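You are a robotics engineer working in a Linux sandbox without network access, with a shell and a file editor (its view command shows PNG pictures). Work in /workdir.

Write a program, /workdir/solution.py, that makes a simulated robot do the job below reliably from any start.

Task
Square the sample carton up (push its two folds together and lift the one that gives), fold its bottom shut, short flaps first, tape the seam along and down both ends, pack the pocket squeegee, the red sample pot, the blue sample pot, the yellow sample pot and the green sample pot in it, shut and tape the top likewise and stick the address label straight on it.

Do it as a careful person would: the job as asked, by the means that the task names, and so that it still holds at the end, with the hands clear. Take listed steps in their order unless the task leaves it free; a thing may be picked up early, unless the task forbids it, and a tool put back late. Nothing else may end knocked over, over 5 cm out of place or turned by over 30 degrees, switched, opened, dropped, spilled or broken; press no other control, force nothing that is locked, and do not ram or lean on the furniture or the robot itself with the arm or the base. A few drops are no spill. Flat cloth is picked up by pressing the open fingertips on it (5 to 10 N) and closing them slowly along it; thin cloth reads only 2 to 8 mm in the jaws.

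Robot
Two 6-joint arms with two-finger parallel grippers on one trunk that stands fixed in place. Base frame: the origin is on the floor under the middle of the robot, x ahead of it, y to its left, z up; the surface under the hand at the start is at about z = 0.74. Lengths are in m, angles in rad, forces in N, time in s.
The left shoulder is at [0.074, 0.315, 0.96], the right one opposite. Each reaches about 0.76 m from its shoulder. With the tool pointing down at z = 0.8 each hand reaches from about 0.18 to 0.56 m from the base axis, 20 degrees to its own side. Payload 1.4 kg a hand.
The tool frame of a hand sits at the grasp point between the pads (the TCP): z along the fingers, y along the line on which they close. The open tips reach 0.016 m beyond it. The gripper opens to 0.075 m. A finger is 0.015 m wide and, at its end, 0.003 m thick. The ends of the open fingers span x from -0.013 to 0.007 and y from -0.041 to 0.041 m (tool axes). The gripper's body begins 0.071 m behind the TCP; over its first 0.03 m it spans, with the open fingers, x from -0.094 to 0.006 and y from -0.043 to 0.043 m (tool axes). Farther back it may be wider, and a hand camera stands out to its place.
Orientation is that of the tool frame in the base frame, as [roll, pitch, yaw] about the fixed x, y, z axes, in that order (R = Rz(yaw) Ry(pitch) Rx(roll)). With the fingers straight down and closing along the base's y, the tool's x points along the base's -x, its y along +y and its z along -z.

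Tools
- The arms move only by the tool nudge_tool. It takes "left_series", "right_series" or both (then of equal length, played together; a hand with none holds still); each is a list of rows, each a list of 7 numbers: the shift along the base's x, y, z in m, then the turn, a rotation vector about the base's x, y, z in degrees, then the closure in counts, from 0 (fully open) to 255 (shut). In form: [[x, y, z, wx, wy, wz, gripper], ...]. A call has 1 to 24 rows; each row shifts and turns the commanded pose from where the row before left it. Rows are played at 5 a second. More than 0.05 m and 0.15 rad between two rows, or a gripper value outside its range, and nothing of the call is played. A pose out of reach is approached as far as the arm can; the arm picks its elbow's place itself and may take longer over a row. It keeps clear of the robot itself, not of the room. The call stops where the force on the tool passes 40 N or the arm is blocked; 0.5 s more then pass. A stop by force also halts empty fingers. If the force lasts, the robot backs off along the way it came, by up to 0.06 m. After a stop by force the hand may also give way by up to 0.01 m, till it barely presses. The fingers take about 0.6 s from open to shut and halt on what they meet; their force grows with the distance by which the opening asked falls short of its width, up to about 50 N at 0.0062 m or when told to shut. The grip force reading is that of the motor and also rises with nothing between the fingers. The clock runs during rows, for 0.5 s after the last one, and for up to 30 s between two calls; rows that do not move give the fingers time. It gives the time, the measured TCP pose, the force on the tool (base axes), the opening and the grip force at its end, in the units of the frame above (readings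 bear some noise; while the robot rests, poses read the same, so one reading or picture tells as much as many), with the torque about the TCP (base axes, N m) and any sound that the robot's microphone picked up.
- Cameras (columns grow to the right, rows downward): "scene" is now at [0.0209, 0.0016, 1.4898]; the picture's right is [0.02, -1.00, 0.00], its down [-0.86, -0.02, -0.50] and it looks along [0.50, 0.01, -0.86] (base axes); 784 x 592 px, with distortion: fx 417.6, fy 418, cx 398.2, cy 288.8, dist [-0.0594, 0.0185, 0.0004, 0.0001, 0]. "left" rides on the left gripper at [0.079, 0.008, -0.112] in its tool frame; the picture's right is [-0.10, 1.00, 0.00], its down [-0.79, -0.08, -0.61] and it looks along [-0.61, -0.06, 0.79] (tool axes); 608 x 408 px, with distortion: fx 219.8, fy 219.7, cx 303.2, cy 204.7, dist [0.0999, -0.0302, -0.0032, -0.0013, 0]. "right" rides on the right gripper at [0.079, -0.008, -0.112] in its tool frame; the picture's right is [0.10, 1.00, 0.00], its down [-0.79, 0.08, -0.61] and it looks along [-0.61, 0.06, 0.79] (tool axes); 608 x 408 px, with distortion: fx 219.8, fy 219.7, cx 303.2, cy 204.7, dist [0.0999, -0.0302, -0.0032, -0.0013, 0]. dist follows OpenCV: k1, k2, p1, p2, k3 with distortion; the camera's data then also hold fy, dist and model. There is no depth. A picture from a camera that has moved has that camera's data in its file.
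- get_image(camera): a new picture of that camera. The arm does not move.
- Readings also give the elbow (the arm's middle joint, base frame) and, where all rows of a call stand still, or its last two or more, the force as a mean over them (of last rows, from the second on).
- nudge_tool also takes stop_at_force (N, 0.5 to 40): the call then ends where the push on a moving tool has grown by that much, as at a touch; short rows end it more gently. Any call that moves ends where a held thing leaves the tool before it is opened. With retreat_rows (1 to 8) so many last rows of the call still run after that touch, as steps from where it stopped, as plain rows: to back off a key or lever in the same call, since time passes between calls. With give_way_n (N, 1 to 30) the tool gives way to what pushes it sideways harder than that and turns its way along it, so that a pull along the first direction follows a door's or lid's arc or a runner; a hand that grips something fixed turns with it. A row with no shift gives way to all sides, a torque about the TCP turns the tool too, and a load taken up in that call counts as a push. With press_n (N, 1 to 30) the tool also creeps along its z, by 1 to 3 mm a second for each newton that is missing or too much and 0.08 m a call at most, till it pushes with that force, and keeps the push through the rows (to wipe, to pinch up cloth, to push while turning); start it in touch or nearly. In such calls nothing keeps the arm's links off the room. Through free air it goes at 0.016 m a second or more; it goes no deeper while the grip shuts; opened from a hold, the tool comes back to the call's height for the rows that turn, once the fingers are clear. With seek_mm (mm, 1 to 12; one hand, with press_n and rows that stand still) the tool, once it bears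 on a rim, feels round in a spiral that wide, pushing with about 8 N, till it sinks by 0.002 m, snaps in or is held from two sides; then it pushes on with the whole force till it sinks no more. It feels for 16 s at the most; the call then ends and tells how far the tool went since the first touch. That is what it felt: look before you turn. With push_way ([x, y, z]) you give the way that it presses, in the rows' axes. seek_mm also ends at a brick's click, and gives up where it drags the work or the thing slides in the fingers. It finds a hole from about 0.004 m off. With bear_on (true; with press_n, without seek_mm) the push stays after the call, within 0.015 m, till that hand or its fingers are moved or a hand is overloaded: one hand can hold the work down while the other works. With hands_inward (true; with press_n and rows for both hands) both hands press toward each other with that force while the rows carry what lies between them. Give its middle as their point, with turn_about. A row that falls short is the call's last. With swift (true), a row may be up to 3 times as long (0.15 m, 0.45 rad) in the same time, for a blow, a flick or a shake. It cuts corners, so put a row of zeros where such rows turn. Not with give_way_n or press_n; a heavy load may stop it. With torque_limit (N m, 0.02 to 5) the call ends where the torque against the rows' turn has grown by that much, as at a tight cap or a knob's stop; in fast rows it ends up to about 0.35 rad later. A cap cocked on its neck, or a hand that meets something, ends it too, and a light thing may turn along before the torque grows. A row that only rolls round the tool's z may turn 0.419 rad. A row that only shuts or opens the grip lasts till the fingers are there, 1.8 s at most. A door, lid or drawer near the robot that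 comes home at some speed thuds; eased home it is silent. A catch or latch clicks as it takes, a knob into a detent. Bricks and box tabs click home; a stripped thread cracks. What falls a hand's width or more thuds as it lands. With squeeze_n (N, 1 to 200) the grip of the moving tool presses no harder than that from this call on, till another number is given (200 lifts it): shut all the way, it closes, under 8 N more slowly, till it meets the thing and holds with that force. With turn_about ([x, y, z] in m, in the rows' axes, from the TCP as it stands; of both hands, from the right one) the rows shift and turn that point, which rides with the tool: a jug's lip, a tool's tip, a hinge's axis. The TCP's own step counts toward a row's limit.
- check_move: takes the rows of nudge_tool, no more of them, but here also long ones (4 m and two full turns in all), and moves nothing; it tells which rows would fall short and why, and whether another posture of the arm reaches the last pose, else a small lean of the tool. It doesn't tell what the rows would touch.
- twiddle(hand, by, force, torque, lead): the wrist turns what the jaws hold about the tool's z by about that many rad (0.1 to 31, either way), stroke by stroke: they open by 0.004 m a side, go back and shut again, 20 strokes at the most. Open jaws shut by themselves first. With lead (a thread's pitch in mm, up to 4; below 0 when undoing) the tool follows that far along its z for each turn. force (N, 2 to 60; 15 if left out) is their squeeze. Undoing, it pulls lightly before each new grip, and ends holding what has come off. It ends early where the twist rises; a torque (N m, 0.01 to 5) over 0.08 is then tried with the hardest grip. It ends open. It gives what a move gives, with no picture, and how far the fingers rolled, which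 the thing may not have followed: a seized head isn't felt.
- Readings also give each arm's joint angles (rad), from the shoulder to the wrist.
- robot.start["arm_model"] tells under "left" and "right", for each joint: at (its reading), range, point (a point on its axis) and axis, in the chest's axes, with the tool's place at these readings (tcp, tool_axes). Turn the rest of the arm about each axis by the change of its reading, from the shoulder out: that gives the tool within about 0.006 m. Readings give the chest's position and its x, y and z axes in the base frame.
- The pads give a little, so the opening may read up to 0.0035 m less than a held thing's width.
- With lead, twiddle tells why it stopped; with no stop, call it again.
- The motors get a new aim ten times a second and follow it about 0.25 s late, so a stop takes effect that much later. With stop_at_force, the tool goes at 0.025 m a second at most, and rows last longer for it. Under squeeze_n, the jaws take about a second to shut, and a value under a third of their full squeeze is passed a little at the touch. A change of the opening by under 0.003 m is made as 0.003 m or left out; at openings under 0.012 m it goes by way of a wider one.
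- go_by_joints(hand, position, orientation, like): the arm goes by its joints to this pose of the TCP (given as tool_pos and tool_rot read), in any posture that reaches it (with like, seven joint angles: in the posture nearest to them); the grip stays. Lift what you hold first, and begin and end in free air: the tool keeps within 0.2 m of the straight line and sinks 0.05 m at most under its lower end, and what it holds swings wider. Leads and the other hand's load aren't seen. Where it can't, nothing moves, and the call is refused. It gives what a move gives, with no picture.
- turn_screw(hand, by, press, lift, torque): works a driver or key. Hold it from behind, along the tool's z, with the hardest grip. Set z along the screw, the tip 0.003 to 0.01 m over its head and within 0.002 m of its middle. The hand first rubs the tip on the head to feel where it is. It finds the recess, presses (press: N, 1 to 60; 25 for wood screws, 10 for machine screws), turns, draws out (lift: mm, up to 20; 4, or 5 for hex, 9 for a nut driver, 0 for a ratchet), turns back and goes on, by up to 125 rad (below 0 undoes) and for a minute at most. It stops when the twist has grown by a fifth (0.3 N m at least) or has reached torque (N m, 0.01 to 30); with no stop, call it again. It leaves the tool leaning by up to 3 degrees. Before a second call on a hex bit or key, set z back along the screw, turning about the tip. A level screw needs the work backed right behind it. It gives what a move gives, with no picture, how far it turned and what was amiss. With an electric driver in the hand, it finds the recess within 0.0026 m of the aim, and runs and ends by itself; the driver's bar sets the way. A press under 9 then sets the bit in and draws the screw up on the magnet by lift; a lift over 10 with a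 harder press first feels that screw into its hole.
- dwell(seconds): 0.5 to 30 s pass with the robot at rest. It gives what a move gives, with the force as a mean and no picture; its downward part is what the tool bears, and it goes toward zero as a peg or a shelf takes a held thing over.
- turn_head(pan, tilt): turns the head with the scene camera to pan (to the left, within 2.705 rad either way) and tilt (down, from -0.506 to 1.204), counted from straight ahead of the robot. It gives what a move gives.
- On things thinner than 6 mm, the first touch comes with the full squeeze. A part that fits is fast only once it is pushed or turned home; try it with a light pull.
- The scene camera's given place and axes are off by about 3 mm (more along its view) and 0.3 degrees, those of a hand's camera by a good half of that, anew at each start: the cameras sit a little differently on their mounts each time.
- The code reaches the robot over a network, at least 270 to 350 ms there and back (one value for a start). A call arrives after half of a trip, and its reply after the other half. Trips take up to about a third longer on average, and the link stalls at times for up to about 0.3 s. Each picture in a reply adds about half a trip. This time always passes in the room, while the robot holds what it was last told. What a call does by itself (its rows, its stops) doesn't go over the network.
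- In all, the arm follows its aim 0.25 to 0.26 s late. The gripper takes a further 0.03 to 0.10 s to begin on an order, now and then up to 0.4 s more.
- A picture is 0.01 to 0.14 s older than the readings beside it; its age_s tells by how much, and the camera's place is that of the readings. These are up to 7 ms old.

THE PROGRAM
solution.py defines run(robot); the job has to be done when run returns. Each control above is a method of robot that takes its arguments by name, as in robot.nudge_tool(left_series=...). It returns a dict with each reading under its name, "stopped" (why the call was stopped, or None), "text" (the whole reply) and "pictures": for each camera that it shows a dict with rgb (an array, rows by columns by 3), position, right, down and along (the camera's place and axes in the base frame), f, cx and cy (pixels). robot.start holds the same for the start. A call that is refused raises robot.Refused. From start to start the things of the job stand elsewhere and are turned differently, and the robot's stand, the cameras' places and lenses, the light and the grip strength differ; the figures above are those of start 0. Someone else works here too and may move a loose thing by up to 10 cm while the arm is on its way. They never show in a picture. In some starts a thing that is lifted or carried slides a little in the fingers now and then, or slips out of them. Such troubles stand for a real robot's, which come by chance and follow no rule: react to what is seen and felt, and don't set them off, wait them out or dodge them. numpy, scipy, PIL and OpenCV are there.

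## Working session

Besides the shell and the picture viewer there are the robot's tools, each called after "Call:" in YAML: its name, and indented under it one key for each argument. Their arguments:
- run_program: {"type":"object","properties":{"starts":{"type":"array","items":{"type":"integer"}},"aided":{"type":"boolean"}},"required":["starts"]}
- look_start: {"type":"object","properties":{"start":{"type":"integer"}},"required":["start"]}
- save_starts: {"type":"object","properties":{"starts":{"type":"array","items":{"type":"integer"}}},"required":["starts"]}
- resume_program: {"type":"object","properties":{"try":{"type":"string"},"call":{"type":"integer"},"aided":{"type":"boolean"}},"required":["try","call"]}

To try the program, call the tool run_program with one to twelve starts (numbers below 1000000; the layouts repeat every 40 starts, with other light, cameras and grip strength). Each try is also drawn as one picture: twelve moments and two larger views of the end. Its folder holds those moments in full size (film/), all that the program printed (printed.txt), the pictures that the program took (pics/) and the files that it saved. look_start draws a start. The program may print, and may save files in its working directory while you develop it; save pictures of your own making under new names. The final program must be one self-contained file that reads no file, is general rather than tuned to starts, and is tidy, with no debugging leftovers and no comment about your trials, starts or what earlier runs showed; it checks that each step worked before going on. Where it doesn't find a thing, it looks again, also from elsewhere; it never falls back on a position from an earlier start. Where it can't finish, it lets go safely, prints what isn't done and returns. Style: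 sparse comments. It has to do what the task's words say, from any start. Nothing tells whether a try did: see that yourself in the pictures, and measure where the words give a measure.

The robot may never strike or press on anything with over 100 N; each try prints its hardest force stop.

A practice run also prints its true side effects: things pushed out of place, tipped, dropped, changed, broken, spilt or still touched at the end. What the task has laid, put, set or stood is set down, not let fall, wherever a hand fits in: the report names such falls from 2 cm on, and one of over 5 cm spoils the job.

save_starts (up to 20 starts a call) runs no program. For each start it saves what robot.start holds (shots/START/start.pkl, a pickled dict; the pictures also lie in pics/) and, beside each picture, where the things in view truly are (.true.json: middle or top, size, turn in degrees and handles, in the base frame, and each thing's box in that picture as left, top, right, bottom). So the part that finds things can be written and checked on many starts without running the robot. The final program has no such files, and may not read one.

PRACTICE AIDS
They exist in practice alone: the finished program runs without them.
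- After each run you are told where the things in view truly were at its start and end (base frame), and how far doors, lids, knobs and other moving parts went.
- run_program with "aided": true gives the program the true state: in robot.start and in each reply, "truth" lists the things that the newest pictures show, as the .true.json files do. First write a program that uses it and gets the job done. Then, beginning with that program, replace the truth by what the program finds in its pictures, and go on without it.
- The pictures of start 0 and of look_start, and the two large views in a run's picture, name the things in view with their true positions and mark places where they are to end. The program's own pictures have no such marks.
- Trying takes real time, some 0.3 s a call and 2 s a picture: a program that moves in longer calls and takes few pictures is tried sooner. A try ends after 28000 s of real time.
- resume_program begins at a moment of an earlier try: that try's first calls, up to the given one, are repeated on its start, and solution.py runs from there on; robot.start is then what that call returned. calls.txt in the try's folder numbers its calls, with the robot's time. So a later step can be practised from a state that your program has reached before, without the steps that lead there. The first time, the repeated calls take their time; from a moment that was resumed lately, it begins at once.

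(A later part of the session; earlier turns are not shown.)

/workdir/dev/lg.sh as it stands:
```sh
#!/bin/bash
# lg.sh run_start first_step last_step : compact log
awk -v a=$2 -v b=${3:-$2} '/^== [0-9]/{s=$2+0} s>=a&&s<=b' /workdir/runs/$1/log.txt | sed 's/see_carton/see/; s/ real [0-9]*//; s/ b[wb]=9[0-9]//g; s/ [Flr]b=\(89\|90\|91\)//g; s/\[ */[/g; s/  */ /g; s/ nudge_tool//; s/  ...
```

```bash
cd /workdir/dev; cat arms.py
```

```text
class Trouble(Exception):
    """A step that could not be done."""


class Halted(Trouble):
    """A move that the robot cut short."""


def pressing(pose, force=(0, 0, 0), point=None):
    """A pose together with the force that the hand is to exert there at a point."""
    p, R = pose[:2]
    force = np.asarray(force, float)
    return p, R, np.r_[force, cross((p if point is None else point) - p, force)]


def blend(a, b, t):
    return a[0] + t * (b[0] - a[0]), expm(t * logm(b[1] @ a[1].T)) @ a[1], a[2] + t * (b[2] - a[2])


def shifted(pose, d):
    return (pose[0] + d, *pose[1:])


class Calibration:
    """How an arm truly stands: joint zeros, shift and turn of its foot, shift and turn of its camera."""
    SIGMA = np.r_[np.radians([0.6, 0.6, 1.0, 4.0, 3.0, 1.0]), [0.012] * 3, np.radians([0.4, 0.7, 0.3]),
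                  [0.0017] * 3, np.radians([0.2] * 3)]

    def __init__(self, hand, x=None):
        self.hand = hand
        self.x = np.zeros(18) if x is None else x
        self.foot = vec(0.06, 0.3 * SIDE[hand], 0.92)
        self.tilt = expm(self.x[9:12])

    def true(self, p, R):
        p, R = chain(self.hand, ik(self.hand, p, R)[0] + self.x[:6])[:2]
        return self.foot + self.tilt @ (p - self.foot) + self.x[6:9], self.tilt @ R

    def joints(self, p, R):
        q, margin = ik(self.hand, self.foot + self.tilt.T @ (p - self.x[6:9] - self.foot), self.tilt.T @ R)
        q = q - self.x[:6]
        return q, min(np.min(q - Q_MIN), np.min(Q_MAX - q), margin)

    def read(self, p, R):
        return chain(self.hand, self.joints(p, R)[0])[:2]

    def camera(self, reading, place, axes):
        p, R = self.true(*reading)
        to_true = R @ reading[1].T
        return p + to_true @ (place - reading[0]) + R @ self.x[12:15], R @ expm(self.x[15:18]) @ R.T @ to_true @ axes


class Body:
    """The two arms and the cameras, in true coordinates. Forces are made by bending the soft joints."""
    STIFFNESS = vec(80, 80, 70, 10, 11, 10)

    def __init__(self, robot):
        self.robot = robot
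        self.last = robot.start
        self.cal = {h: Calibration(h) for h in SIDE}
        self.grip = {h: 0.0 for h in SIDE}
        self.load = {h: (0.0, np.zeros(3)) for h in SIDE}
        self.head, self.heard = np.zeros(6), ''
        self.sent, self.goal, self.trim, self.astray = {}, {}, {}, set()
        for h in SIDE:
            self.rebase(h, self.reading(h))

    def rebase(self, h, sent):
        self.sent[h], self.goal[h], self.trim[h] = sent, pressing(self.pose(h)), np.zeros(6)

    def anchor(self, h):
        """Makes the robot's commanded pose known again; for a hand in free air."""
        p, R = self.reading(h)
        try:
            self.call('go_by_joints', hand=h, position=list(p), orientation=list(Rotation.from_matrix(R).as_euler('xyz')),
                      like=self.last[h + '_joint angles'])
        except self.robot.Refused:
            return
        self.rebase(h, (p, R))
        self.astray.discard(h)

    def call(self, name, **args):
        reply = getattr(self.robot, name)(**args)
        if 'left_tool_pos' in reply:
            self.last = reply
        self.heard += ' '.join(line for line in reply['text'].split('\n') if 'heard' in line)
        return reply

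    def reading(self, h):
        return np.array(self.last[h + '_tool_pos']), Rotation.from_euler('xyz', self.last[h + '_tool_rot']).as_matrix()

    def pose(self, h):
        return self.cal[h].true(*self.reading(h))

    def aim(self, h):
        return self.goal[h][:2]

    def width(self, h):
        return self.last[h + '_gripper_width']

    def opening(self, h):
        return max(self.width(h) * (self.grip[h] == 255), 0.075 * (1 - self.grip[h] / 255))

    def margin(self, h, pose):
        """How far, in rad, the joints stay from their limits, also when they are bent for a push."""
        q, margin = self.cal[h].joints(*pose[:2])
        if len(pose) > 2 and pose[2].any():
            q = q + self.bend(h, q, pose[2])
            margin = min(margin, np.min(q - Q_MIN) + 0.04, np.min(Q_MAX - q) + 0.04)
        return margin

    def look(self, camera='scene'):
        view = View(self.call('get_image', camera=camera)['pictures'][camera])
        view.name = camera
        view.given = view.p, view.R
        view.hands = {h: (*self.pose(h), self.width(h)) for h in SIDE}
        if camera == 'scene':
            view.p, view.R = view.p + view.R @ self.head[:3], view.R @ expm(self.head[3:])
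        else:
            view.reading = self.reading(camera)
            view.p, view.R = self.cal[camera].camera(view.reading, *view.given)
        return view

    def bend(self, h, q, push):
        p, R, points, axes = chain(h, q)
        weight, centre = self.load[h]
        force, moment = push[:3] + weight * Z, push[3:] + cross(R @ centre, weight * Z)
        return (axes * (np.cross(p - points, force) + moment)).sum(1) / self.STIFFNESS

    def command(self, h, pose):
        """The pose to ask for, so that the arm gets to this one under its load and its push."""
        q = self.cal[h].joints(*pose[:2])[0]
        q = q + self.bend(h, q, pose[2]) + self.trim[h]
        return chain(h, np.clip(q, Q_MIN + vec(0.06, 0.06, 0.27, 0.06, 0.06, 0.06), Q_MAX - 0.06))[:2]

    def move(self, left=None, right=None, step=0.04, turn=0.12, rest=0, **options):
        """Takes each hand through its poses; lists of equal length are played in step."""
        ways = {h: w if isinstance(w, list) else [w] for h, w in (('left', left), ('right', right)) if w is not None}
        legs = max(len(w) for w in ways.values())
        ways = {h: [self.goal[h]] + [s if len(s) > 2 else pressing(s) for s in w + [w[-1]] * (legs - len(w))]
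                for h, w in ways.items()}
        stations = {h: [] for h in ways}
        for i in range(legs):
            n = 1
            for h, w in ways.items():
                (p0, R0), (p1, R1) = (stations[h] or [self.sent[h]])[-1], self.command(h, w[i + 1])
                n = max(n, int(np.ceil(max(np.linalg.norm(p1 - p0) / step, np.linalg.norm(logm(R1 @ R0.T)) / turn) - 0.01)))
            for h, w in ways.items():
                stations[h] += [self.command(h, blend(w[i], w[i + 1], (k + 1) / n)) for k in range(n)]
        for h, w in ways.items():
            stations[h] += [stations[h][-1]] * rest
            self.goal[h] = w[-1]
        self.play(stations, **options)

    def through(self, stations, **options):
        self.move(**{h: [s[h] for s in stations] for h in stations[0]}, **options)

    def wait(self, seconds):
        count = int(np.ceil(seconds / 30))
        for _ in range(count):
            self.call('dwell', seconds=max(0.5, seconds / count))

    def rows(self, h, way):
        """The rows that lead through commanded poses, and the pose after each."""
        rows, poses, (p, R) = [], [], self.sent[h]
        for p1, R1 in way:
            d, w = p1 - p, logm(R1 @ R.T)
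            cut = min(1.0, 0.049 / (np.linalg.norm(d) + 1e-9), 0.148 / (np.linalg.norm(w) + 1e-9))
            rows.append([round(float(v), 6) for v in (*(d * cut), *np.degrees(w * cut), self.grip[h])])
            p, R = p + d * cut, expm(w * cut) @ R
            poses.append((p, R))
        return rows, poses

    def play(self, stations, **options):
        done, lost, total = 0, 0.0, len(next(iter(stations.values())))
        size = int(np.ceil(total / np.ceil(total / 24)))
        while done < total:
            parts = {h: self.rows(h, way[done:done + size]) for h, way in stations.items()}
            reply = self.call('nudge_tool', **{h + '_series': rows for h, (rows, _) in parts.items()}, **options)
            short = re.findall(r'(\w+) hand out of reach.*?\(row (\d+).*?short by ([\d.]+) m and ([\d.]+) rad', reply['text'])
            count = min([size, total - done] + [int(row) for _, row, _, _ in short])
            done += count
            lost += sum(float(shift) + 0.1 * float(turn) + 0.001 for _, _, shift, turn in short)
            self.sent.update({h: poses[count - 1] for h, (_, poses) in parts.items()})
            strayed = list(stations) if reply['stopped'] else [h for h, *_ in short]
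            self.astray.update(SIDE if reply['stopped'] else strayed)
            if reply['stopped'] or lost > 0.013:
                for h in stations:
                    self.rebase(h, self.reading(h) if h in strayed else self.sent[h])
                raise Halted('an arm was stopped' if reply['stopped'] else 'a pose is out of reach')

    def settle(self, *hands, tries=2, within=0.0015):
        """Trims the command until the readings meet the goal; for hands that touch nothing."""
        for _ in range(tries):
            off = {}
            for h in hands:
                (p, R), (p1, R1) = self.aim(h), self.pose(h)
                if np.linalg.norm(p - p1) > within or np.linalg.norm(logm(R @ R1.T)) > 10 * within:
                    error = self.cal[h].joints(p, R)[0] - self.cal[h].joints(p1, R1)[0]
                    self.trim[h] = self.trim[h] + np.clip(error, -0.5 / self.STIFFNESS - 0.01, 0.5 / self.STIFFNESS + 0.01)
                    off[h] = self.goal[h]
            if not off:
                return
            self.move(**off)

    def correct(self, h, limit, yielding):
        """Bends the joints further by what they lag; a yielding hand may lag along its push."""
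        (p, R, push), now = self.goal[h], self.pose(h)
        if yielding and np.linalg.norm(push[:3]) > 0.1:
            n = unit(push[:3])
            lever = np.cross(push[:3], push[3:]) / (push[:3] @ push[:3])
            p = p + n * (n @ (now[0] + now[1] @ R.T @ lever - p - lever))
        q = self.cal[h].joints(p, R)[0]
        trim = self.trim[h] + 0.8 * (q - self.cal[h].joints(*now)[0])
        self.trim[h] = trim * min(1.0, limit / (np.linalg.norm(self.extra(h, trim)) + 1e-9))

    def extra(self, h, trim=None):
        """The force at the TCP that a trim of the joints amounts to."""
        p, _, points, axes = chain(h, self.cal[h].joints(*self.aim(h))[0])
        weight = 1 / np.sqrt(self.STIFFNESS)
        torque = self.STIFFNESS * (self.trim[h] if trim is None else trim)
        return np.linalg.lstsq(np.cross(axes, p - points) * weight[:, None], torque * weight, rcond=None)[0]

    def follow(self, poses, limit=15, yielding=(), **options):
        """Goes through poses (by hand) one at a time and makes up for the lag after each."""
        for pose in poses:
            self.move(**pose, **options)
            for h in pose:
                self.correct(h, limit, h in yielding)

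    def relax(self, *hands):
        for h in hands:
            self.trim[h] = np.zeros(6)

    def let_up(self, *hands):
        """Takes the push off the hands where they stand."""
        self.relax(*hands)
        self.move(**{h: self.pose(h) for h in hands}, step=0.012)

    def jaws(self, rows=4, left=None, right=None, **options):
        """Sets the openings, in m."""
        hands = {h: w for h, w in (('left', left), ('right', right)) if w is not None}
        for h, w in hands.items():
            self.grip[h] = float(np.clip(round(255 * (1 - w / 0.075)), 0, 255))
        self.play({h: [self.sent[h]] * rows for h in hands}, **options)
```

```bash
cd /workdir/dev; W=170 ./lg.sh 070_start46 0 1 | head -52; echo; W=170 ./lg.sh 070_start47 0 1 | head -70
```

```text
== 0 look round call 0 t=0
 search red [437 167 0.0] err [-1 -0 -0.0]; blue [438 252 0.0] err [-2 -1 -0.0]; yellow [352 169 0.0] err [-1 -0 -0.0]; green [354 255 0.0] err [-1 -0 -0.0]; squeegee [51
 search feeder [585 -377 -95.4] err [-1 1 -1.4]; gun [516 -548 0.7] err [-2 1 1.7]
 #47 see [482 -97 -65.0 2.0 0 0 0 0] 1.06 | T 
 edge 0.28 poster []
== 1 square the carton call 47 t=104
 #70 see [425 -170 -74.8 2.0 0 0 0 0] 1.06 | T [428 -170 746] -74.9 bw=178
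 #87 see [425 -171 -74.5 2.0 0 0 0 0] 1.06 | T [427 -171 746] -74.5 bw=178
 #104 see [424 -172 -74.0 2.0 0 0 0 0] 1.06 | T [426 -172 746] -73.7 bw=178
 arranged [424 -172 -74.0] need -16 stand 3 clamp 52
 !! #106 begin<open_tube<square_up right margin -0.04 at 12/16 j4
 !! #108 descend<begin<open_tube right margin -0.07 at 1/3 j4
 !! #109 descend<begin<open_tube right margin -0.03 at 0/1 j4
 !! #110 descend<begin<open_tube right margin -0.03 at 0/1 j4
 !! #111 open_tube<square_up<attempt right margin 0.04 at 0/4 j4
 !! #112 open_tube<square_up<attempt right margin -0.01 at 0/1 j4
 !! #113 open_tube<square_up<attempt right margin 0.03 at 0/1 j4
 !! #114 open_tube<square_up<attempt right margin 0.04 at 0/1 j4
 #116 ['the right forearm leant on something, up to 14 N', 'stopped in row 13 (right hand): the force on the tool passed its limit at 49 N (the readings are from after th
 ** #116 TROUBLE an arm was stopped play<move<open_tube<square_up<attempt
 !! #117 let_go<attempt right margin -0.01 at 0/1 j4
 !! #118 rise<let_go<attempt right margin -0.08 at 1/3 j4
 #122 see [423 -175 -72.0 2.7 0 0 0 0] 0.89 | T [428 -174 746] -71.8 bw=178
 #138 see [426 -176 -71.9 2.0 0 0 0 0] 1.06 | T [428 -176 746] -72.1 bw=178
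 #154 see [426 -176 -71.9 2.0 0 0 0 0] 1.06 | T [428 -176 746] -71.7 bw=178
 #170 see [426 -176 -71.8 2.0 0 0 0 0] 1.06 | T [428 -176 746] -71.7 bw=178
 arranged [426 -176 -71.8] need -16 stand 8 clamp 46
 !! #172 begin<open_tube<square_up right margin -0.07 at 13/16 j4
 #174 ['stopped in row 6 (right hand): the force on the tool passed its limit at 48 N (the readings are from after the stop); the commanded pose is now the me']
 ** #174 TROUBLE an arm was stopped play<move<descend<begin<open_tube<square_up<attempt
 !! #175 let_go<attempt right margin -0.01 at 0/1 j4
 !! #176 rise<let_go<attempt right margin -0.02 at 0/3 j4
 #180 see [424 -176 -72.0 2.9 0 0 0 0] 0.88 | T [428 -176 746] -71.7 bw=178
 #197 see [426 -176 -71.8 2.0 0 0 0 0] 1.06 | T [428 -176 746] -71.7 bw=178
 #213 see [426 -176 -71.7 2.0 0 0 0 0] 1.06 | T [428 -176 746] -71.8 bw=178
 #230 see [426 -176 -71.7 2.0 0 0 0 0] 1.06 | T [428 -176 746] -71.8 bw=178
 arranged [426 -176 -71.7] need -16 stand 8 clamp 46
 !! #232 begin<open_tube<square_up right margin -0.07 at 13/16 j4
 #234 ['stopped in row 6 (right hand): the force on the tool passed its limit at 48 N (the readings are from after the stop); the commanded pose is now the me']
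 ** #234 TROUBLE an arm was stopped play<move<descend<begin<open_tube<square_up<attempt
 !! #235 let_go<attempt right margin -0.01 at 0/1 j4
 !! #236 rise<let_go<attempt right margin -0.01 at 0/3 j4
 #240 see [424 -177 -71.8 2.8 0 0 0 0] 0.87 | T [428 -176 746] -71.8 bw=178
 #257 see [426 -176 -71.7 2.0 0 0 0 0] 1.06 | T [428 -177 746] -71.7 bw=178
 #274 see [426 -177 -71.5 2.0 0 0 0 0] 1.06 | T [428 -177 746] -71.3 bw=178
 #290 see [426 -177 -71.4 2.0 0 0 0 0] 1.06 | T [428 -177 746] -71.3 bw=178
 arranged [426 -177 -71.4] need -16 stand 8 clamp 46
 !! #292 begin<open_tube<square_up right margin -0.09 at 13/16 j4
 #294 ['stopped in row 6 (right hand): the force on the tool passed its limit at 53 N (the readings are from after the stop); the commanded pose is now the me']
 ** #294 TROUBLE an arm was stopped play<move<descend<begin<open_tube<square_up<attempt
 !! #295 let_go<attempt right margin -0.01 at 0/1 j4
 !! #296 rise<let_go<attempt right margin 0.00 at 0/3 j4

== 0 look round call 0 t=0
 search red [434 317 0.0] err [-3 -1 -0.0]; blue [362 362 0.0] err [-2 -2 -0.0]; yellow [389 246 0.0] err [-2 -1 -0.0]; green [318 291 0.0] err [-1 -2 -0.0]; squeegee [44
 search feeder [583 -297 -90.3] err [-1 3 -0.3]; gun [443 -447 14.0] err [1 3 2.0]
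 #46 see [501 -36 -79.2 2.0 0 0 0 0] 1.05 | T 
 edge 0.234 poster [array([0.745, 0.05 , 0.87 ])]
== 1 square the carton call 46 t=102
 #69 see [428 -88 -76.9 2.0 0 0 0 0] 1.06 | T 
 #86 see [423 -91 -75.6 2.0 0 0 0 0] 1.06 | T 
 #103 see [421 -93 -74.9 2.0 0 0 0 0] 1.06 | T 
 arranged [421 -93 -74.9] need -16 stand -8 clamp 52
 #115 ['the right forearm leant on something, up to 6 N']
 !! #115 open_tube<square_up<attempt right margin 0.05 at 2/3 j4
 #119 see [419 -99 -72.1 0.9 0 0 0 0] 0.85 | T 
 #137 see [418 -99 -72.1 2.0 0 0 0 0] 1.06 | T 
 #154 see [419 -99 -72.0 2.0 0 0 0 0] 1.06 | T 
 #171 see [419 -99 -72.0 2.0 0 0 0 0] 1.06 | T 
 arranged [419 -99 -72.0] need -16 stand -1 clamp 48
 !! #173 begin<open_tube<square_up right margin 0.01 at 12/15 j4
 #183 ['the right forearm leant on something, up to 9 N']
 !! #183 open_tube<square_up<attempt right margin -0.04 at 2/3 j4
 !! #185 rise<finish<open_tube right margin -0.03 at 0/3 j4
 #187 see [417 -106 -67.7 0.9 0 0 0 0] 0.85 | T [418 -106 746] -68.1 bw=178
 #205 see [417 -107 -67.9 2.0 0 0 0 0] 1.06 | T [418 -108 746] -68.1 bw=178
 #223 see [417 -107 -67.9 2.0 0 0 0 0] 1.06 | T 
 #241 see [417 -107 -67.9 2.0 0 0 0 0] 1.06 | T 
 arranged [417 -107 -67.9] need -16 stand 9 clamp 35
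 !! #243 begin<open_tube<square_up right margin -0.04 at 13/16 j4
 !! #245 descend<begin<open_tube right margin -0.05 at 0/3 j4
 #253 ['the right forearm leant on something, up to 6 N', 'stopped in row 13 (right hand): the force on the tool passed its limit at 42 N (the readings are from after the
 ** #253 TROUBLE an arm was stopped play<move<open_tube<square_up<attempt
 !! #255 rise<let_go<attempt right margin -0.01 at 2/3 j4
 #259 see [420 -110 -65.5 0.7 0 0 0 0] 0.86 | T 
 #277 see [420 -110 -65.8 2.0 0 0 0 0] 1.06 | T 
 #296 see [420 -110 -65.8 2.0 0 0 0 0] 1.06 | T 
 #314 see [421 -110 -65.7 2.0 0 0 0 0] 1.06 | T 
 arranged [421 -110 -65.7] need -16 stand 2 clamp 33
 !! #316 begin<open_tube<square_up right margin -0.06 at 13/16 j4
 !! #318 descend<begin<open_tube right margin -0.09 at 1/3 j4
 !! #319 descend<begin<open_tube right margin -0.03 at 0/1 j4
 !! #320 descend<begin<open_tube right margin -0.03 at 0/1 j4
 !! #321 open_tube<square_up<attempt right margin 0.04 at 0/4 j4
 !! #322 open_tube<square_up<attempt right margin 0.02 at 0/1 j4
 #326 ['the right forearm leant on something, up to 15 N', 'stopped in row 5 (right hand): the arm was blocked; the commanded pose is now the measured one']
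 ** #326 TROUBLE an arm was stopped play<move<open_tube<square_up<attempt
 !! #328 rise<let_go<attempt right margin -0.04 at 1/3 j4
 #332 see [421 -111 -65.7 1.4 0 0 0 0] 0.85 | T [422 -111 746] -65.8 bw=178
 #351 see [421 -110 -65.7 2.0 0 0 0 0] 1.06 | T 
 #369 see [421 -110 -65.7 2.0 0 0 0 0] 1.06 | T 
 #388 see [421 -110 -65.7 2.0 0 0 0 0] 1.06 | T 
 arranged [421 -110 -65.7] need -17 stand 0 clamp 33
 !! #390 begin<open_tube<square_up right margin -0.06 at 13/16 j4
 !! #392 descend<begin<open_tube right margin -0.10 at 1/3 j4
 !! #393 descend<begin<open_tube right margin -0.03 at 0/1 j4
 #394 ['stopped in row 1 (right hand): the force on the tool passed its limit at 43 N (the readings are from after the stop); the commanded pose is now the me']
 ** #394 TROUBLE an arm was stopped play<move<settle<descend<begin<open_tube<square_up<attempt
 !! #396 rise<let_go<attempt right margin -0.01 at 0/3 j4
 #400 see [422 -111 -65.7 0.9 0 0 0 0] 0.86 | T [422 -110 746] -65.7 bw=178
 #419 see [421 -110 -65.8 2.0 0 0 0 0] 1.06 | T [422 -110 746] -66.0 bw=178
 #437 see [421 -110 -65.7 2.0 0 0 0 0] 1.06 | T 
 #455 see [421 -110 -65.9 2.0 0 0 0 0] 1.06 | T 
 arranged [421 -110 -65.9] need -17 stand 0 clamp 34
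 !! #457 begin<open_tube<square_up right margin -0.06 at 13/16 j4
 !! #459 descend<begin<open_tube right margin -0.09 at 1/3 j4
 !! #460 descend<begin<open_tube right margin -0.03 at 0/1 j4
 !! #461 descend<begin<open_tube right margin -0.03 at 0/1 j4
 !! #462 open_tube<square_up<attempt right margin 0.04 at 0/4 j4
 !! #463 open_tube<square_up<attempt right margin 0.02 at 0/1 j4
 #467 ['the right forearm leant on something, up to 11 N', 'stopped in row 6 (right hand): the arm was blocked; the commanded pose is now the measured one']
 ** #467 TROUBLE an arm was stopped play<move<open_tube<square_up<attempt
 !! #469 rise<let_go<attempt right margin -0.04 at 1/3 j4
```

```bash
cd /workdir/dev; cat poses.py
```

```text
FORWARD = {0: 0.126, 90: 0.0785, 180: 0.0528}
ROLLER, ROLLER_RADIUS = vec(0.139, -0.049, 0), 0.012
WALL, PAD_EDGE = HALF_L + 0.002 + ROLLER_RADIUS, vec(0.007, 0, 0.016)
HUB, GUN_HEIGHT = vec(0.036, 0.009, 0), 0.029
GRIP_AT, GRIP = vec(-0.055, -0.017, -0.006), rot(Y, -15) @ DOWN @ rot(Z, 180)
GUN_BEADS = np.r_[beads((-0.143, -0.017, 0), (-0.03, -0.017, 0), 0.016, 7), [(0.128, -0.04, 0, 0.027), (0.09, -0.02, 0, 0.027)],
                  np.c_[HUB + ring_edges(0.03)[:, 0], np.full(8, 0.029)]]
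RIM = Shape([((s * 0.083, 0, 0.006), (0.003, 0.125, 0.006)) for s in (-1, 1)] + [((0, s * 0.123, 0.006), (0.085, 0.003, 0.006)) for s in (-1, 1)])
FULL_TRAY = Shape([((0, 0, -0.1), (0.086, 0.126, 0.112))])
BERTH = Shape([((0, 0.026, 0.037), (0.062, 0.061, 0.039)), ((0, 0, 0.075), (0.044, 0.063, 0.006))])
WELL = Shape([((s * 0.1245, 0, 0.09), (0.02, 0.115, 0.09)) for s in (-1, 1)] + [((0, s * 0.0945, 0.09), (0.145, 0.02, 0.09)) for s in (-1, 1)])
POT_BEADS = np.c_[np.concatenate([ring_edges(0.024).reshape(-1, 3)[::3] + z * Z for z in (0.007, 0.043)]), np.full(32, 0.003)]
SQUEEGEE_BEADS = np.concatenate([beads((-0.042, y, z), (0.042, y, z), 0.003, 7) for y in (-0.024, 0, 0.024) for z in (0.007, 0.023)])


def held_by(pose, balls):
    """Balls in the axes of a tool."""
    return np.c_[(balls[:, :3] - pose[0]) @ pose[1], balls[:, 3]]


def outline(roll, x):
    """Balls spread over the carton's walls and flaps."""
    grid = np.array([(a, b, 0) for a in np.linspace(-1, 1, 6) for b in (-1, 1)])
    points = np.concatenate([middle + grid * half @ R.T for middle, R, half, _ in Carton(roll).blocks(x)])
    return np.c_[points, np.full(len(points), 0.003)]


def axes_of(x, height=0.0):
    """The carton's middle at a height over the table, its long axis (to the right) and its short one (away)."""
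    o, C = standing_at(x)
    return o + height * Z, C[:, 0], C[:, 1]


def leaning(toward, deg, camera):
    """Tool axes for fingers that point down while the hand leans toward a level direction."""
    a = np.radians(deg)
    return frame(-unit(toward) * np.sin(a) - Z * np.cos(a), camera)


def touch(point, R, force=(0, 0, 0), tip=TIP):
    return pressing((point - R @ tip, R), force, point)


def homeward(h, point):
    return vec(0.06 - point[0], 0.3 * SIDE[h] - point[1], 0)


def dragging(x, force=0.0, height=0.0):
    """Both closed hands on the flat carton, leaning sideways, where the fingertips grip best."""
    o, u, _ = axes_of(x, 0.012 + height)
    points = {h: o - 0.1 * SIDE[h] * u for h in SIDE}
    return {h: touch(p, leaning(homeward(h, p), np.interp(np.linalg.norm(homeward(h, p)), (0.25, 0.65), (15, 48)), SIDE[h] * cross(homeward(h, p), Z)), -force * Z)
            for h, p in points.items()}


def tube(x, along, across, height):
    """A point given from the middle of the wall on which the carton lies."""
    o, u, w = axes_of(x, height)
    return o + (along - 0.075 * np.cos(np.radians(x[3]))) * u + across * w


def backstop(x, lean, height=-0.003, gap=0.0, force=0.0):
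    """The closed left hand on the table against the left fold."""
    _, u, w = axes_of(x)
    return touch(tube(x, -0.107 - gap, -0.015, height), leaning(-u, lean, -w), force * (0.3 * u - 0.45 * Z))


def scooping(x, along, height, slope):
    """The open right hand's lower fingertip at the flat carton's right fold."""
    _, u, w = axes_of(x)
    R = leaning(u, 90 - slope, -w)
    return touch(tube(x, along, -0.032, height), R, tip=TIP - np.sign(R[2, 1]) * 0.0405 * Y)


def squeezing(x, length, force=0.0):
    """The lifted right fold between the open fingers, at that distance from the left fold."""
    fold = vec(-0.105, 0) + length * rot(Z, 20)[:2, 0]
    point = tube(x, fold[0], 0, fold[1])
    return pressing(scooping(x, *fold - 0.087 * rot(Z, 35)[:2, 0], 35), force * unit(tube(x, -0.105, -0.015, 0) - point), point)


def shearing(x, angle, force=0.0, gap=0.0):
    """Upright closed fingers that push the right fold toward the left one, with the walls at that angle."""
    _, u, w = axes_of(x)
    a = np.radians(angle)
    fold = tube(x, 0.105 + 0.152 * np.cos(a), -0.025, 0.004 + 0.152 * np.sin(a))
    inward = unit(tube(x, -0.105, -0.025, 0) - fold)
    point = fold - gap * inward
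    return pressing((point + 0.009 * u - min(0.016, fold[2] - TABLE - 0.02) * Z, frame(-Z, -w)), force * inward, point)


def on_tube(x, angle, down=0.0, over=0.0, height=0.0):
    """The closed right hand on the upper wall, pushing down the side walls, which stand at that angle, and across them."""
    _, u, w = axes_of(x)
    up = rot(w, -angle) @ u
    return touch(tube(x, 0.065, -0.01, 0.005 + height) + 0.152 * up, leaning(u, 38, -w), over * cross(up, w) - down * up)


def clamp(x, height, pitch, force=0.0, gap=0.0, weight=0.0):
    """Both closed hands on the middles of the end walls, with one pitch or a pitch each."""
    c, u, w = axes_of(x, height)
    return {h: touch(c - SIDE[h] * (HALF_L + gap) * u, rot(u, a) @ leaning(-SIDE[h] * u, 42, -w), force * SIDE[h] * u + weight / 2 * Z)
            for h, a in zip(SIDE, np.broadcast_to(pitch, 2))}


def on_short_flap(h, rim, angle, moment=0.0):
    c, u, w = rim
    n, a = -SIDE[h] * u, np.radians(angle)
    out, lever = n * np.cos(a) + Z * np.sin(a), np.interp(angle, (80, 135), (0.06, 0.042))
    point = c + HALF_L * n + lever * (Z * np.cos(a) - n * np.sin(a)) + 0.003 * out - 0.032 * w
    return touch(point, leaning(n, np.interp(angle, (0, 90, 135), (35, 28, 16)), -w), -moment / lever * out)


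def inside_short_flap(h, rim, angle, moment=0.0):
    c, u, w = rim
    n, a = -SIDE[h] * u, np.radians(angle)
    out = n * np.cos(a) + Z * np.sin(a)
    point = c + HALF_L * n + 0.055 * (Z * np.cos(a) - n * np.sin(a)) - 0.006 * out - 0.01 * w
    return touch(point, rot(u, 15) @ leaning(n, np.interp(angle, (-55, 0), (25, 0)), -w), moment / 0.055 * out)


def on_flap_root(rim, down=0.0, away=0.0, height=0.0):
    """The right hand on the folded short flap at its end, near the crease, where the flap gives least."""
    c, u, w = rim
    lean = unit(u - 0.6 * w)
    return touch(c + 0.091 * u - 0.028 * w + (height - 0.0004 * down) * Z, leaning(lean, 40, cross(lean, Z)), away * w - down * Z)


def on_long_flap(rim, side, along, angle, moment, R, pull=0.0):
    """A fingertip on the far (1) or the near (-1) long flap. R makes the tool's axes from the way out of the flap."""
    c, u, w = rim
    n, a = side * w, np.radians(angle)
    out, up = n * np.cos(a) + Z * np.sin(a), Z * np.cos(a) - n * np.sin(a)
    point = c + 0.004 * Z + along * u + HALF_W * n + 0.058 * up + 0.003 * out
    return touch(point, R(out), -moment / 0.058 * (out + 0.3 * np.cos(a) * up) - pull * n, vec(-0.003, 0, 0.017))


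def on_near_flap(rim, angle, moment=0.0):
    return on_long_flap(rim, -1, 0.03, angle, moment, lambda out: leaning(-rim[2], np.interp(angle, (30, 88), (20, 30)), -rim[1]))


def on_far_flap(rim, angle, moment=0.0):
    """The left hand rolls with the flap, so that the side of its fingertip, which grips best, stays on it."""
    z = leaning(rot(Z, -np.interp(angle, (20, 70), (38, 12))) @ -rim[1], np.interp(angle, (0, 20, 45, 70), (73, 67, 54, 44)), X)[:, 2]
    return on_long_flap(rim, 1, 0.06, angle, moment, lambda out: frame(z, cross(out, z)))


def holding_far_flap(rim, angle, moment=0.0, pull=0.0):
    """The left hand turned so that the near flap can pass it."""
    R = leaning(rot(Z, -np.interp(angle, (45, 88), (28, 16))) @ -rim[1], np.interp(angle, (45, 88), (55, 47)), -rim[2])
    return on_long_flap(rim, 1, 0.0, angle, moment, lambda out: R, pull)


def on_seam(top, force=0.0, height=0.0):
    """The open left hand with a finger on each long flap."""
    c, u, _ = top
    return touch(c - 0.04 * u + height * Z, leaning(-u, 45, -u), -force * Z, PAD_EDGE)


def on_corner(top, force=0.0, height=0.0):
    c, u, w = top
    return touch(c - 0.07 * u + 0.054 * w + height * Z, leaning(w - u, 58, rot(Z, 187) @ u), -force * Z, vec(0.004, 0, 0.016))


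def rolling(top, along, height, lean, force=(0, 0, 0)):
    """The gun nose down with its roller there, to lay tape from the right end to the left."""
    c, u, w = top
    point, G = c + along * u + height * Z, rot(w, -lean) @ np.column_stack([-Z, u, -w])
    return pressing((point + G @ (GRIP_AT - ROLLER), G @ GRIP), force, point)


def roller_of(pose):
    return pose[0] + pose[1] @ GRIP.T @ (ROLLER - GRIP_AT)


def on_handle(x, turn=0.0, grip=GRIP):
    o, G = standing_at(x)
    return o + G @ GRIP_AT + GUN_HEIGHT * Z, rot(Z, turn) @ G @ grip


def pinching(point, along, dip, turn):
    """The right hand on the near end of a label that runs that way."""
    across = cross(Z, along)
    return touch(point, rot(across, dip) @ rot(Z, turn) @ frame(along, across))


def laying(middle, along, height, turn):
    """The hand with the label, whose far end lies in its place."""
    return pinching(middle + (0.057 - np.sqrt(0.1 ** 2 - min(height, 0.064) ** 2)) * along + height * Z, along, 25, turn)


def on_label(h, middle, u, along, force=0.0, height=0.0):
    n = -SIDE[h] * u
    return touch(middle + along * n + height * Z, leaning(n, 45, n), -force * Z, PAD_EDGE)
```

```bash
cd /workdir/dev; awk -F'[# ]' '$2>=48 && $2<=87' ../runs/070_start46/trace.txt | cut -c1-190 | sed 's/nudge_tool//; s/<arrange<begin//'
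```

```text
#48  play begin<slide<arrange t=106 
#49  play begin<slide<arrange t=111 | l [441 363 937] lag [  7 362  77] 87d F [0 0 0] w0 | r [ 455 -400  920] lag [ -61 -207   59] 58d F [-2 -1 -2] w0 
#50  play begin<slide<arrange t=115 | l [432   1 861] lag [-2  0  0] 0d F [ 3 -2  0] w0 | r [ 517 -194  863] lag [1 0 2] 1d F [0 0 0] w0 
#52  play descend<begin<slide t=118 | l [434  -1 783] lag [-1 -2  3] 0d F [-1  1  1] w0 | r [ 518 -192  783] lag [1 1 3] 1d F [1 0 3] w0 
#53  play descend<begin<slide t=119 | l [433   0 779] lag [-1 -1 -1] 0d F [-3  3  1] w0 | r [ 515 -194  779] lag [-1 -1 -1] 0d F [-1  0  2] w0 
#54  play descend<begin<slide t=120 | l [435   2 780] lag [ 0  1 -1] 0d F [-1  1  0] w0 | r [ 515 -194  779] lag [-1 -1 -1] 0d F [-1  0  0] w0 
#55  play slide t=122 | l [430   7 764] lag [-4  5 -1] 1d F [-2  3  7] w0 | r [ 509 -196  763] lag [-7 -3 -2] 2d F [-6 -2 10] w0 
#56  play slide t=123 | l [427   3 765] lag [4 6 0] 1d F [ 3 -2  3] w0 | r [ 493 -207  764] lag [ 3  4 -2] 1d F [2 2 0] w0 
#57  play slide t=125 | l [417  -9 765] lag [0 5 0] 1d F [0 2 4] w0 | r [ 472 -223  764] lag [ 0  3 -2] 1d F [4 2 3] w0 
#58  play slide t=126 | l [412 -22 765] lag [1 3 0] 1d F [0 3 4] w0 | r [ 452 -239  764] lag [-1  1 -2] 0d F [3 2 2] w0 
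#59  play slide t=127 | l [407 -35 765] lag [2 2 0] 0d F [3 0 4] w0 | r [ 434 -255  764] lag [ 0 -1 -2] 0d F [2 2 1] w0 
#60  play slide t=129 | l [399 -47 765] lag [1 1 0] 0d F [ 2 -1  3] w0 | r [ 416 -268  765] lag [ 0 -1 -2] 0d F [3 1 0] w0 
#61  play slide t=130 | l [393 -58 765] lag [1 2 0] 1d F [1 3 6] w0 | r [ 397 -280  765] lag [ 1  0 -2] 0d F [3 2 0] w0 
#62  play slide t=131 | l [390 -62 764] lag [ 3 11  0] 2d F [-2  8  9] w0 | r [ 377 -292  765] lag [-1  1 -2] 0d F [3 1 0] w0 
#63  play slide t=132 | l [385 -75 765] lag [ 5 11  1] 2d F [1 3 5] w0 | r [ 358 -306  765] lag [-1  0 -3] 0d F [1 0 1] w0 
#64  play slide t=133 | l [384 -79 765] lag [3 7 0] 2d F [-1  9  9] w0 | r [ 356 -308  765] lag [-2 -2 -2] 1d F [ 3  1 -1] w0 
#65  play slide t=134 | l [384 -79 765] lag [3 7 0] 2d F [0 5 8] w0 | r [ 356 -307  765] lag [-2 -2 -2] 1d F [2 1 2] w0 
#66  play slide t=135 | l [384 -79 765] lag [3 7 1] 2d F [1 1 4] w0 | r [ 356 -306  764] lag [-2 -1 -3] 1d F [0 0 3] w0 
#67  play slide t=137 | l [386 -78 767] lag [2 1 1] 1d F [0 1 1] w0 | r [ 357 -307  765] lag [ 1 -1  0] 0d F [ 2  0 -1] w0 
#68  play rise<finish<slide t=138 | l [384 -77 832] lag [ 0  2 -4] 1d F [-1  1 -2] w0 | r [ 355 -306  834] lag [-1  0 -1] 0d F [ 0  0 -3] w0 
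#69  play park<finish<slide t=143 
#71  play begin<slide<arrange t=146 
#72  play begin<slide<arrange t=151 | l [393 -66 861] lag [-2 -1  1] 0d F [-4  6 -1] w0 | r [ 445 -270  865] lag [1 0 3] 1d F [1 0 0] w0 
#74  play descend<begin<slide t=153 | l [393 -67 782] lag [-1 -2  2] 0d F [-1  0  2] w0 | r [ 446 -271  784] lag [ 2 -1  3] 1d F [-3  0  2] w0 
#75  play descend<begin<slide t=154 | l [395 -65 780] lag [ 0 -1  0] 0d F [0 1 1] w0 | r [ 443 -269  780] lag [-1  1 -1] 0d F [-4 -1  2] w0 
#76  play descend<begin<slide t=155 | l [395 -65 780] lag [ 0 -1  1] 0d F [ 0 -1  1] w0 | r [ 444 -269  781] lag [-1  1 -1] 0d F [-2  0  0] w0 
#77  play slide t=157 | l [390 -60 765] lag [-5  5  0] 1d F [-5  2  5] w0 | r [ 435 -271  764] lag [-10   0  -2] 2d F [-3  1  8] w0 
#78  play slide t=159 | l [387 -62 765] lag [1 6 0] 1d F [-2  4  7] w0 | r [ 412 -278  764] lag [ 3  5 -2] 1d F [1 3 1] w0 
#79  play slide t=161 | l [386 -63 764] lag [ 3 14 -1] 3d F [-4  6 10] w0 | r [ 383 -291  765] lag [ 1  3 -2] 1d F [0 0 1] w0 
#80  play slide t=162 | l [387 -66 764] lag [ 7 20  0] 5d F [-6 11 10] w0 | r [ 356 -304  765] lag [-1 -1 -2] 0d F [-1  0  2] w0 
#81  play slide t=163 | l [386 -71 765] lag [ 6 15  0] 4d F [-2  6 10] w0 | r [ 354 -304  765] lag [-2  0 -2] 1d F [ 1  1 -2] w0 
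#82  play slide t=164 | l [385 -73 765] lag [ 5 13  1] 3d F [0 7 7] w0 | r [ 354 -304  764] lag [-2 -1 -3] 0d F [0 0 1] w0 
#83  play slide t=165 | l [385 -76 765] lag [ 5 11  1] 3d F [-1  5  5] w0 | r [ 354 -304  764] lag [-2 -1 -3] 0d F [1 1 2] w0 
#84  play slide t=166 | l [387 -75 767] lag [2 1 1] 1d F [ 0 -1 -1] w0 | r [ 355 -304  765] lag [0 0 0] 0d F [0 0 1] w0 
#85  play rise<finish<slide t=168 | l [385 -74 832] lag [ 0  2 -3] 0d F [ 1 -1 -2] w0 | r [ 352 -304  832] lag [-2  0 -2] 0d F [ 0  0 -3] w0 
#86  play park<finish<slide t=173 
```

```bash
cd /workdir/dev; for r in ../runs/070_start* ../runs/068_start*; do b=$(basename $r); echo "$b: $(W=170 ./lg.sh $b 0 1 | grep -E ' see |arranged' | awk '/arranged/{print; exit} {print $3,$4,$5}' | tr '\n' ' ')"; done | cut -c1-200; cat room.py
```

```text
070_start40: 
070_start43: [440 -120 -96.5  arranged [440 -120 -96.5] need 12 stand 54 clamp 78 
070_start44: [365 -127 -123.3 [329 -186 -99.3 [330 -196 -96.0  arranged [330 -196 -96.0] need 7 stand 16 clamp 18 
070_start46: [482 -97 -65.0 [425 -170 -74.8 [425 -171 -74.5 [424 -172 -74.0  arranged [424 -172 -74.0] need -16 stand 3 clamp 52 
070_start47: [501 -36 -79.2 [428 -88 -76.9 [423 -91 -75.6 [421 -93 -74.9  arranged [421 -93 -74.9] need -16 stand -8 clamp 52 
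070_start49: [453 -128 -109.4 [393 -118 -94.9  arranged [393 -118 -94.9] need 12 stand 31 clamp 64 
070_start50: [446 -45 -93.3 [393 -109 -93.0  arranged [393 -109 -93.0] need 12 stand 31 clamp 69 
070_start51: [429 -143 -86.2 [392 -126 -91.7  arranged [392 -126 -91.7] need 9 stand 11 clamp 71 
070_start53: [346 -165 -91.2 [340 -146 -94.4  arranged [340 -146 -94.4] need 2 stand 31 clamp 13 
070_start54: [485 -219 -75.2 [402 -204 -87.2  arranged [402 -204 -87.2] need 8 stand 36 clamp 64 
070_start55: [448 -166 -76.2 [385 -176 -83.2 [375 -178 -86.1 [368 -179 -89.4  arranged [368 -179 -89.4] need 3 stand -10 clamp 55 
070_start57: [461 8 -107.8 [388 -105 -94.1  arranged [388 -105 -94.1] need 12 stand 28 clamp 62 
068_start1: [364 4 -104.8 [358 -60 -98.5  arranged [358 -60 -98.5] need 11 stand 37 clamp 17 
068_start12: [357 -101 -81.0 [362 -100 -90.4 [361 -99 -93.4 [361 -98 -93.8  arranged [361 -98 -93.8] need -9 stand 48 clamp 36 
068_start13: [346 -164 -91.2 [343 -184 -94.6 [342 -185 -95.2 [339 -186 -96.3  arranged [339 -186 -96.3] need -7 stand 23 clamp 25 
068_start2: [327 -65 -101.5 [358 -68 -99.8  arranged [358 -68 -99.8] need 6 stand 13 clamp 13 
068_start25: [362 -141 -92.0 [427 -126 -102.9  arranged [427 -126 -102.9] need 12 stand 29 clamp 61 
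068_start33: [374 -2 -62.5 [336 49 -82.2 [329 67 -84.4 [328 68 -84.5  arranged [328 68 -84.5] need -2 stand 15 clamp 18 
068_start4: 
068_start5: [499 -63 -81.1 [408 -116 -87.5 [397 -122 -91.5  arranged [397 -122 -91.5] need 13 stand 34 clamp 79 


def beads(a, b, radius, count):
    return np.c_[np.linspace(a, b, count), np.full(count, radius)]


def finger_beads():
    z = np.linspace(0.0145, -0.068, 9)
    thick = np.interp(z, (-0.05, -0.012, 0.016), (0.022, 0.006, 0.003))
    back = np.interp(z, (-0.068, -0.038, -0.009, 0.016), (-0.075, -0.056, -0.033, -0.013))
    return np.concatenate([beads((0.007 - t / 2, t / 2, z), (x + t / 2, t / 2, z), t / 2, 4) for z, t, x in zip(z, thick, back)])


FINGER = finger_beads()
PALM = np.concatenate([beads((-0.009, y, -0.086), (-0.079, y, -0.086), 0.016, 4) for y in (-0.028, 0, 0.028)] + [
    beads((-0.044, 0, -0.115), (-0.044, 0, -0.166), 0.032, 3), beads((-0.01, 0, -0.135), (0.07, 0, -0.122), 0.007, 6), [(0.083, 0, -0.117, 0.019)]])
FOREARM = np.c_[np.linspace((0, 0, 0.01), (0.225, 0, 0.06), 8), (0.066, 0.07, 0.07, 0.068, 0.062, 0.054, 0.046, 0.04)]
NOTHING = np.zeros((0, 4))
TIP = vec(-0.003, 0, 0.016)


def carried(balls, p, R):
    return np.c_[p + balls[:, :3] @ R.T, balls[:, 3]]


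def arm_beads(h, pose, width=0.0, load=NOTHING):
    """Balls (x, y, z, radius) that cover the load and the fingers, and those that cover the rest of the arm."""
    finger = FINGER + vec(0, width / 2, 0, 0)
    q = ik(h, *pose[:2])[0]
    _, _, P, axes = chain(h, q)
    wrist = P[4] + np.outer((0, 0.5, 0, 0), P[3] - P[4]) + np.outer((0, 0, 0.037, 0.075), SIDE[h] * axes[4])
    links = np.r_[np.c_[np.r_[wrist, P[1] + np.outer((0.55, 0.75), P[2] - P[1])], np.full(6, 0.04)],
                  carried(FOREARM, P[2], _rz(-SIDE[h] * q[0]) @ _ry(q[1] + q[2] - PI / 2))]
    return carried(np.r_[load, finger, finger * vec(1, -1, 1, 1)], *pose[:2]), np.r_[carried(PALM, *pose[:2]), links]


class Blocks:
    """Boxes (middle, axes, half sizes, rounding about their z) to keep clear of."""

    def __init__(self, blocks):
        self.middle, self.R, self.half, self.rounding = map(np.array, zip(*blocks))

    def clearance(self, balls):
        d, r = abs((balls[:, :3] - self.middle[:, None]) @ self.R) - self.half[:, None], self.rounding[:, None]

        def outside(a, b):
            return np.hypot(np.maximum(a, 0), np.maximum(b, 0)) + np.minimum(np.maximum(a, b), 0)
        return (outside(outside(d[..., 0] + r, d[..., 1] + r) - r, d[..., 2]) - balls[:, 3]).min()


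def between(a, b):
    return (cdist(a[:, :3], b[:, :3]) - a[:, None, 3] - b[None, :, 3]).min()


def standing_at(x):
    return vec(x[0], x[1], TABLE), rot(Z, x[2])


class Room:
    """What stands where, and how the arms get about in between."""

    def __init__(self, body):
        self.body, self.things, self.known, self.edge = body, {}, {}, 0.0
        self.held = {h: NOTHING for h in SIDE}
        self.fixed = [(vec(0.02, 0, 0.77), np.eye(3), vec(0.148, 0.43, 0.102), 0.0), (vec(0, 0, 1.2), np.eye(3), vec(0.05, 0.05, 0.32), 0.05)]
        self.trunk = Blocks(self.fixed)

    def add_poster(self, ends):
        u = unit(vec(*ends[1] - ends[0], 0))
        R = frame(rot(u, 15) @ Z, u)
        self.fixed.append((vec(*ends.mean(0), TABLE) + R @ vec(0, -0.02, 0.14), R, vec(max(np.linalg.norm(ends[1] - ends[0]) / 2, 0.21), 0.02, 0.145), 0.0))

    def solids(self, skip=()):
        for name, (shape, x) in self.things.items():
            if self.known.get(name, (None,))[0] is not x:
                self.known[name] = x, shape.blocks(x)
        return [block for name in self.things if name not in skip for block in self.known[name][1]]

    def blocks(self, skip=()):
        return self.fixed + self.solids(skip)

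    def judge(self, h, skip=(), width=0.0, load=NOTHING, more=(), apart=False):
        """A function that tells how much room, in m, a pose leaves; 0.1 rad to a joint's limit counts as 0.01 m."""
        blocks = Blocks(self.blocks(skip) + list(more))
        other = OTHER[h]
        beside = np.concatenate(arm_beads(other, self.body.pose(other), self.body.width(other), self.held[other]))

        def room(pose):
            tips, arm = arm_beads(h, pose, width, load)
            balls = np.r_[tips, arm]
            return min(0.1 * self.body.margin(h, pose), blocks.clearance(balls), (arm[:, 2] - arm[:, 3]).min() - TABLE,
                       between(balls, beside) if apart else 1.0)
        return room

    def spare(self, stations, widths=(0.0, 0.0), loads=(NOTHING, NOTHING)):
        """The least room that the left and the right hand have, beside the carton, at these stations."""
        blocks, least = Blocks(self.blocks(['carton'])), 1.0
        for station in stations:
            arms = []
            for h, pose in station.items():
                tips, arm = arm_beads(h, pose, widths[h == 'right'], loads[h == 'right'])
                arms.append(np.r_[tips, arm])
                least = min(least, 0.1 * self.body.margin(h, pose), blocks.clearance(arms[-1]), (arm[:, 2] - arm[:, 3]).min() - TABLE)
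                if len(pose) > 2 and self.trunk.clearance(arm) < 0.02 + 0.004 * np.linalg.norm(pose[2][:3]):
                    least = min(least, self.trunk.clearance(arm_beads(h, self.body.command(h, pose))[1]) + 0.008)
            if len(arms) == 2:
                least = min(least, between(*arms) + 0.004)
        return least

    def route(self, h, goal):
        """Poses through free air to the goal, straight in the joints or by a detour."""
        cal, width = self.body.cal[h], max(self.body.width(h), self.body.opening(h))
        room = self.judge(h, width=width, load=self.held[h], apart=True, more=[(vec(0.6, 0, TABLE - 0.1), np.eye(3), vec(1, 1, 0.1), 0.0)])
        ends = self.body.aim(h), goal
        q0, q1 = (np.clip(cal.joints(*pose[:2])[0], Q_MIN + 0.07, Q_MAX - 0.07) for pose in ends)
        tight = [room(pose) for pose in ends]
        rng, detours = np.random.default_rng(0), []
        for _ in range(150):
            shares = np.sort(rng.uniform(0, 1, rng.integers(1, 3))).round(rng.integers(0, 2))
            raised = vec(0, -0.25, -0.1, 0.1, 0, 0) + vec(0.25, 0.2, 0.25, 0.35, 0.25, 0.2) * rng.normal(size=(len(shares), 6))
            detours.append([q0, *np.clip(q0 + shares[:, None] * (q1 - q0) + raised * rng.uniform(0.3, 1.5), Q_MIN + vec(0.25, 0.25, 0.6, 0.25, 0.25, 0.25), Q_MAX - 0.25), q1])
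        best = -1.0, None
        for way in [[q0, q1]] + sorted(detours, key=lambda w: np.linalg.norm(np.diff(w, axis=0), axis=1).sum()):
            stations = np.concatenate([np.linspace(a, b, int(abs(b - a).max() / 0.085) + 2)[1:] for a, b in zip(way, way[1:])])
            worst = 1.0
            for q in rng.permutation(stations):
                need = min(0.015, *(t + 0.02 * np.linalg.norm(q - e) for t, e in zip(tight, (q0, q1))))
                worst = min(worst, room(cal.true(*chain(h, q)[:2])) - need)
                if worst < best[0]:
                    break
            if worst > best[0]:
                best = worst, stations
            if worst > -0.003:
                break
        return [cal.true(*chain(h, q)[:2]) for q in best[1][:-1]] + [goal], best[0]

    def travel(self, **goals):
        """Takes the hands through free air, together if their ways stay apart."""
        self.body.relax(*goals)
        for h in self.body.astray & set(goals):
            self.body.anchor(h)
        ways = {h: self.route(h, goal) for h, goal in goals.items()}
        if len(ways) == 2:
            n = max(len(way) for way, _ in ways.values())
            even = {h: way + way[-1:] * (n - len(way)) for h, (way, _) in ways.items()}
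            gaps = [between(*(np.concatenate(arm_beads(h, even[h][k], self.body.width(h), self.held[h])) for h in SIDE)) for k in range(n)]
            if min(gaps) > min(0.03, gaps[0] - 0.003, gaps[-1] - 0.003) and min(spare for _, spare in ways.values()) > -0.01:
                return self.body.move(**even, step=0.049, turn=0.148)
            for h in sorted(ways, key=lambda h: -ways[h][1]):
                self.travel(**{h: goals[h]})
        else:
            self.body.move(**{h: way for h, (way, _) in ways.items()}, step=0.049, turn=0.148)


def climb(worth, start, scale, rounds=150, enough=np.inf):
    """The numbers near start that are worth the most."""
    rng, best = np.random.default_rng(0), vec(*start)
    most = worth(best)
    for size in np.geomspace(1.0, 0.06, rounds):
        if most > enough:
            break
        trial = best + size * vec(*scale) * rng.normal(size=len(best)) * (rng.random(len(best)) < 0.75)
        value = worth(trial)
        if value > most:
            best, most = trial, value
    return best


def eased(room, pose, pivot, shift=0.0, enough=0.012):
    """The pose, turned about a point of the tool and shifted sideways as little as gives it enough room."""
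    point = pose[0] + pose[1] @ pivot

    def bent(d):
        R = expm(0.15 * d[:3]) @ pose[1]
        return point + shift * vec(d[3], d[4], 0) - R @ pivot, R
    return bent(climb(lambda d: min(room(bent(d)), enough) - 0.0006 * np.linalg.norm(d), np.zeros(5), np.ones(5), 130, enough - 1e-4))


def way_up(room, pose, height, pivot=TIP, step=0.028):
    """Poses that lead up from this one, bent as far as the reach and the things around ask."""
    way, count = [pose[:2]], int(np.ceil(height / step))
    for k in range(count):
        way.append(eased(room, shifted(way[-1], height / count * Z), pivot, 0.005, min(0.014, room(pose) + 0.003 * (k + 1))))
    return way
```

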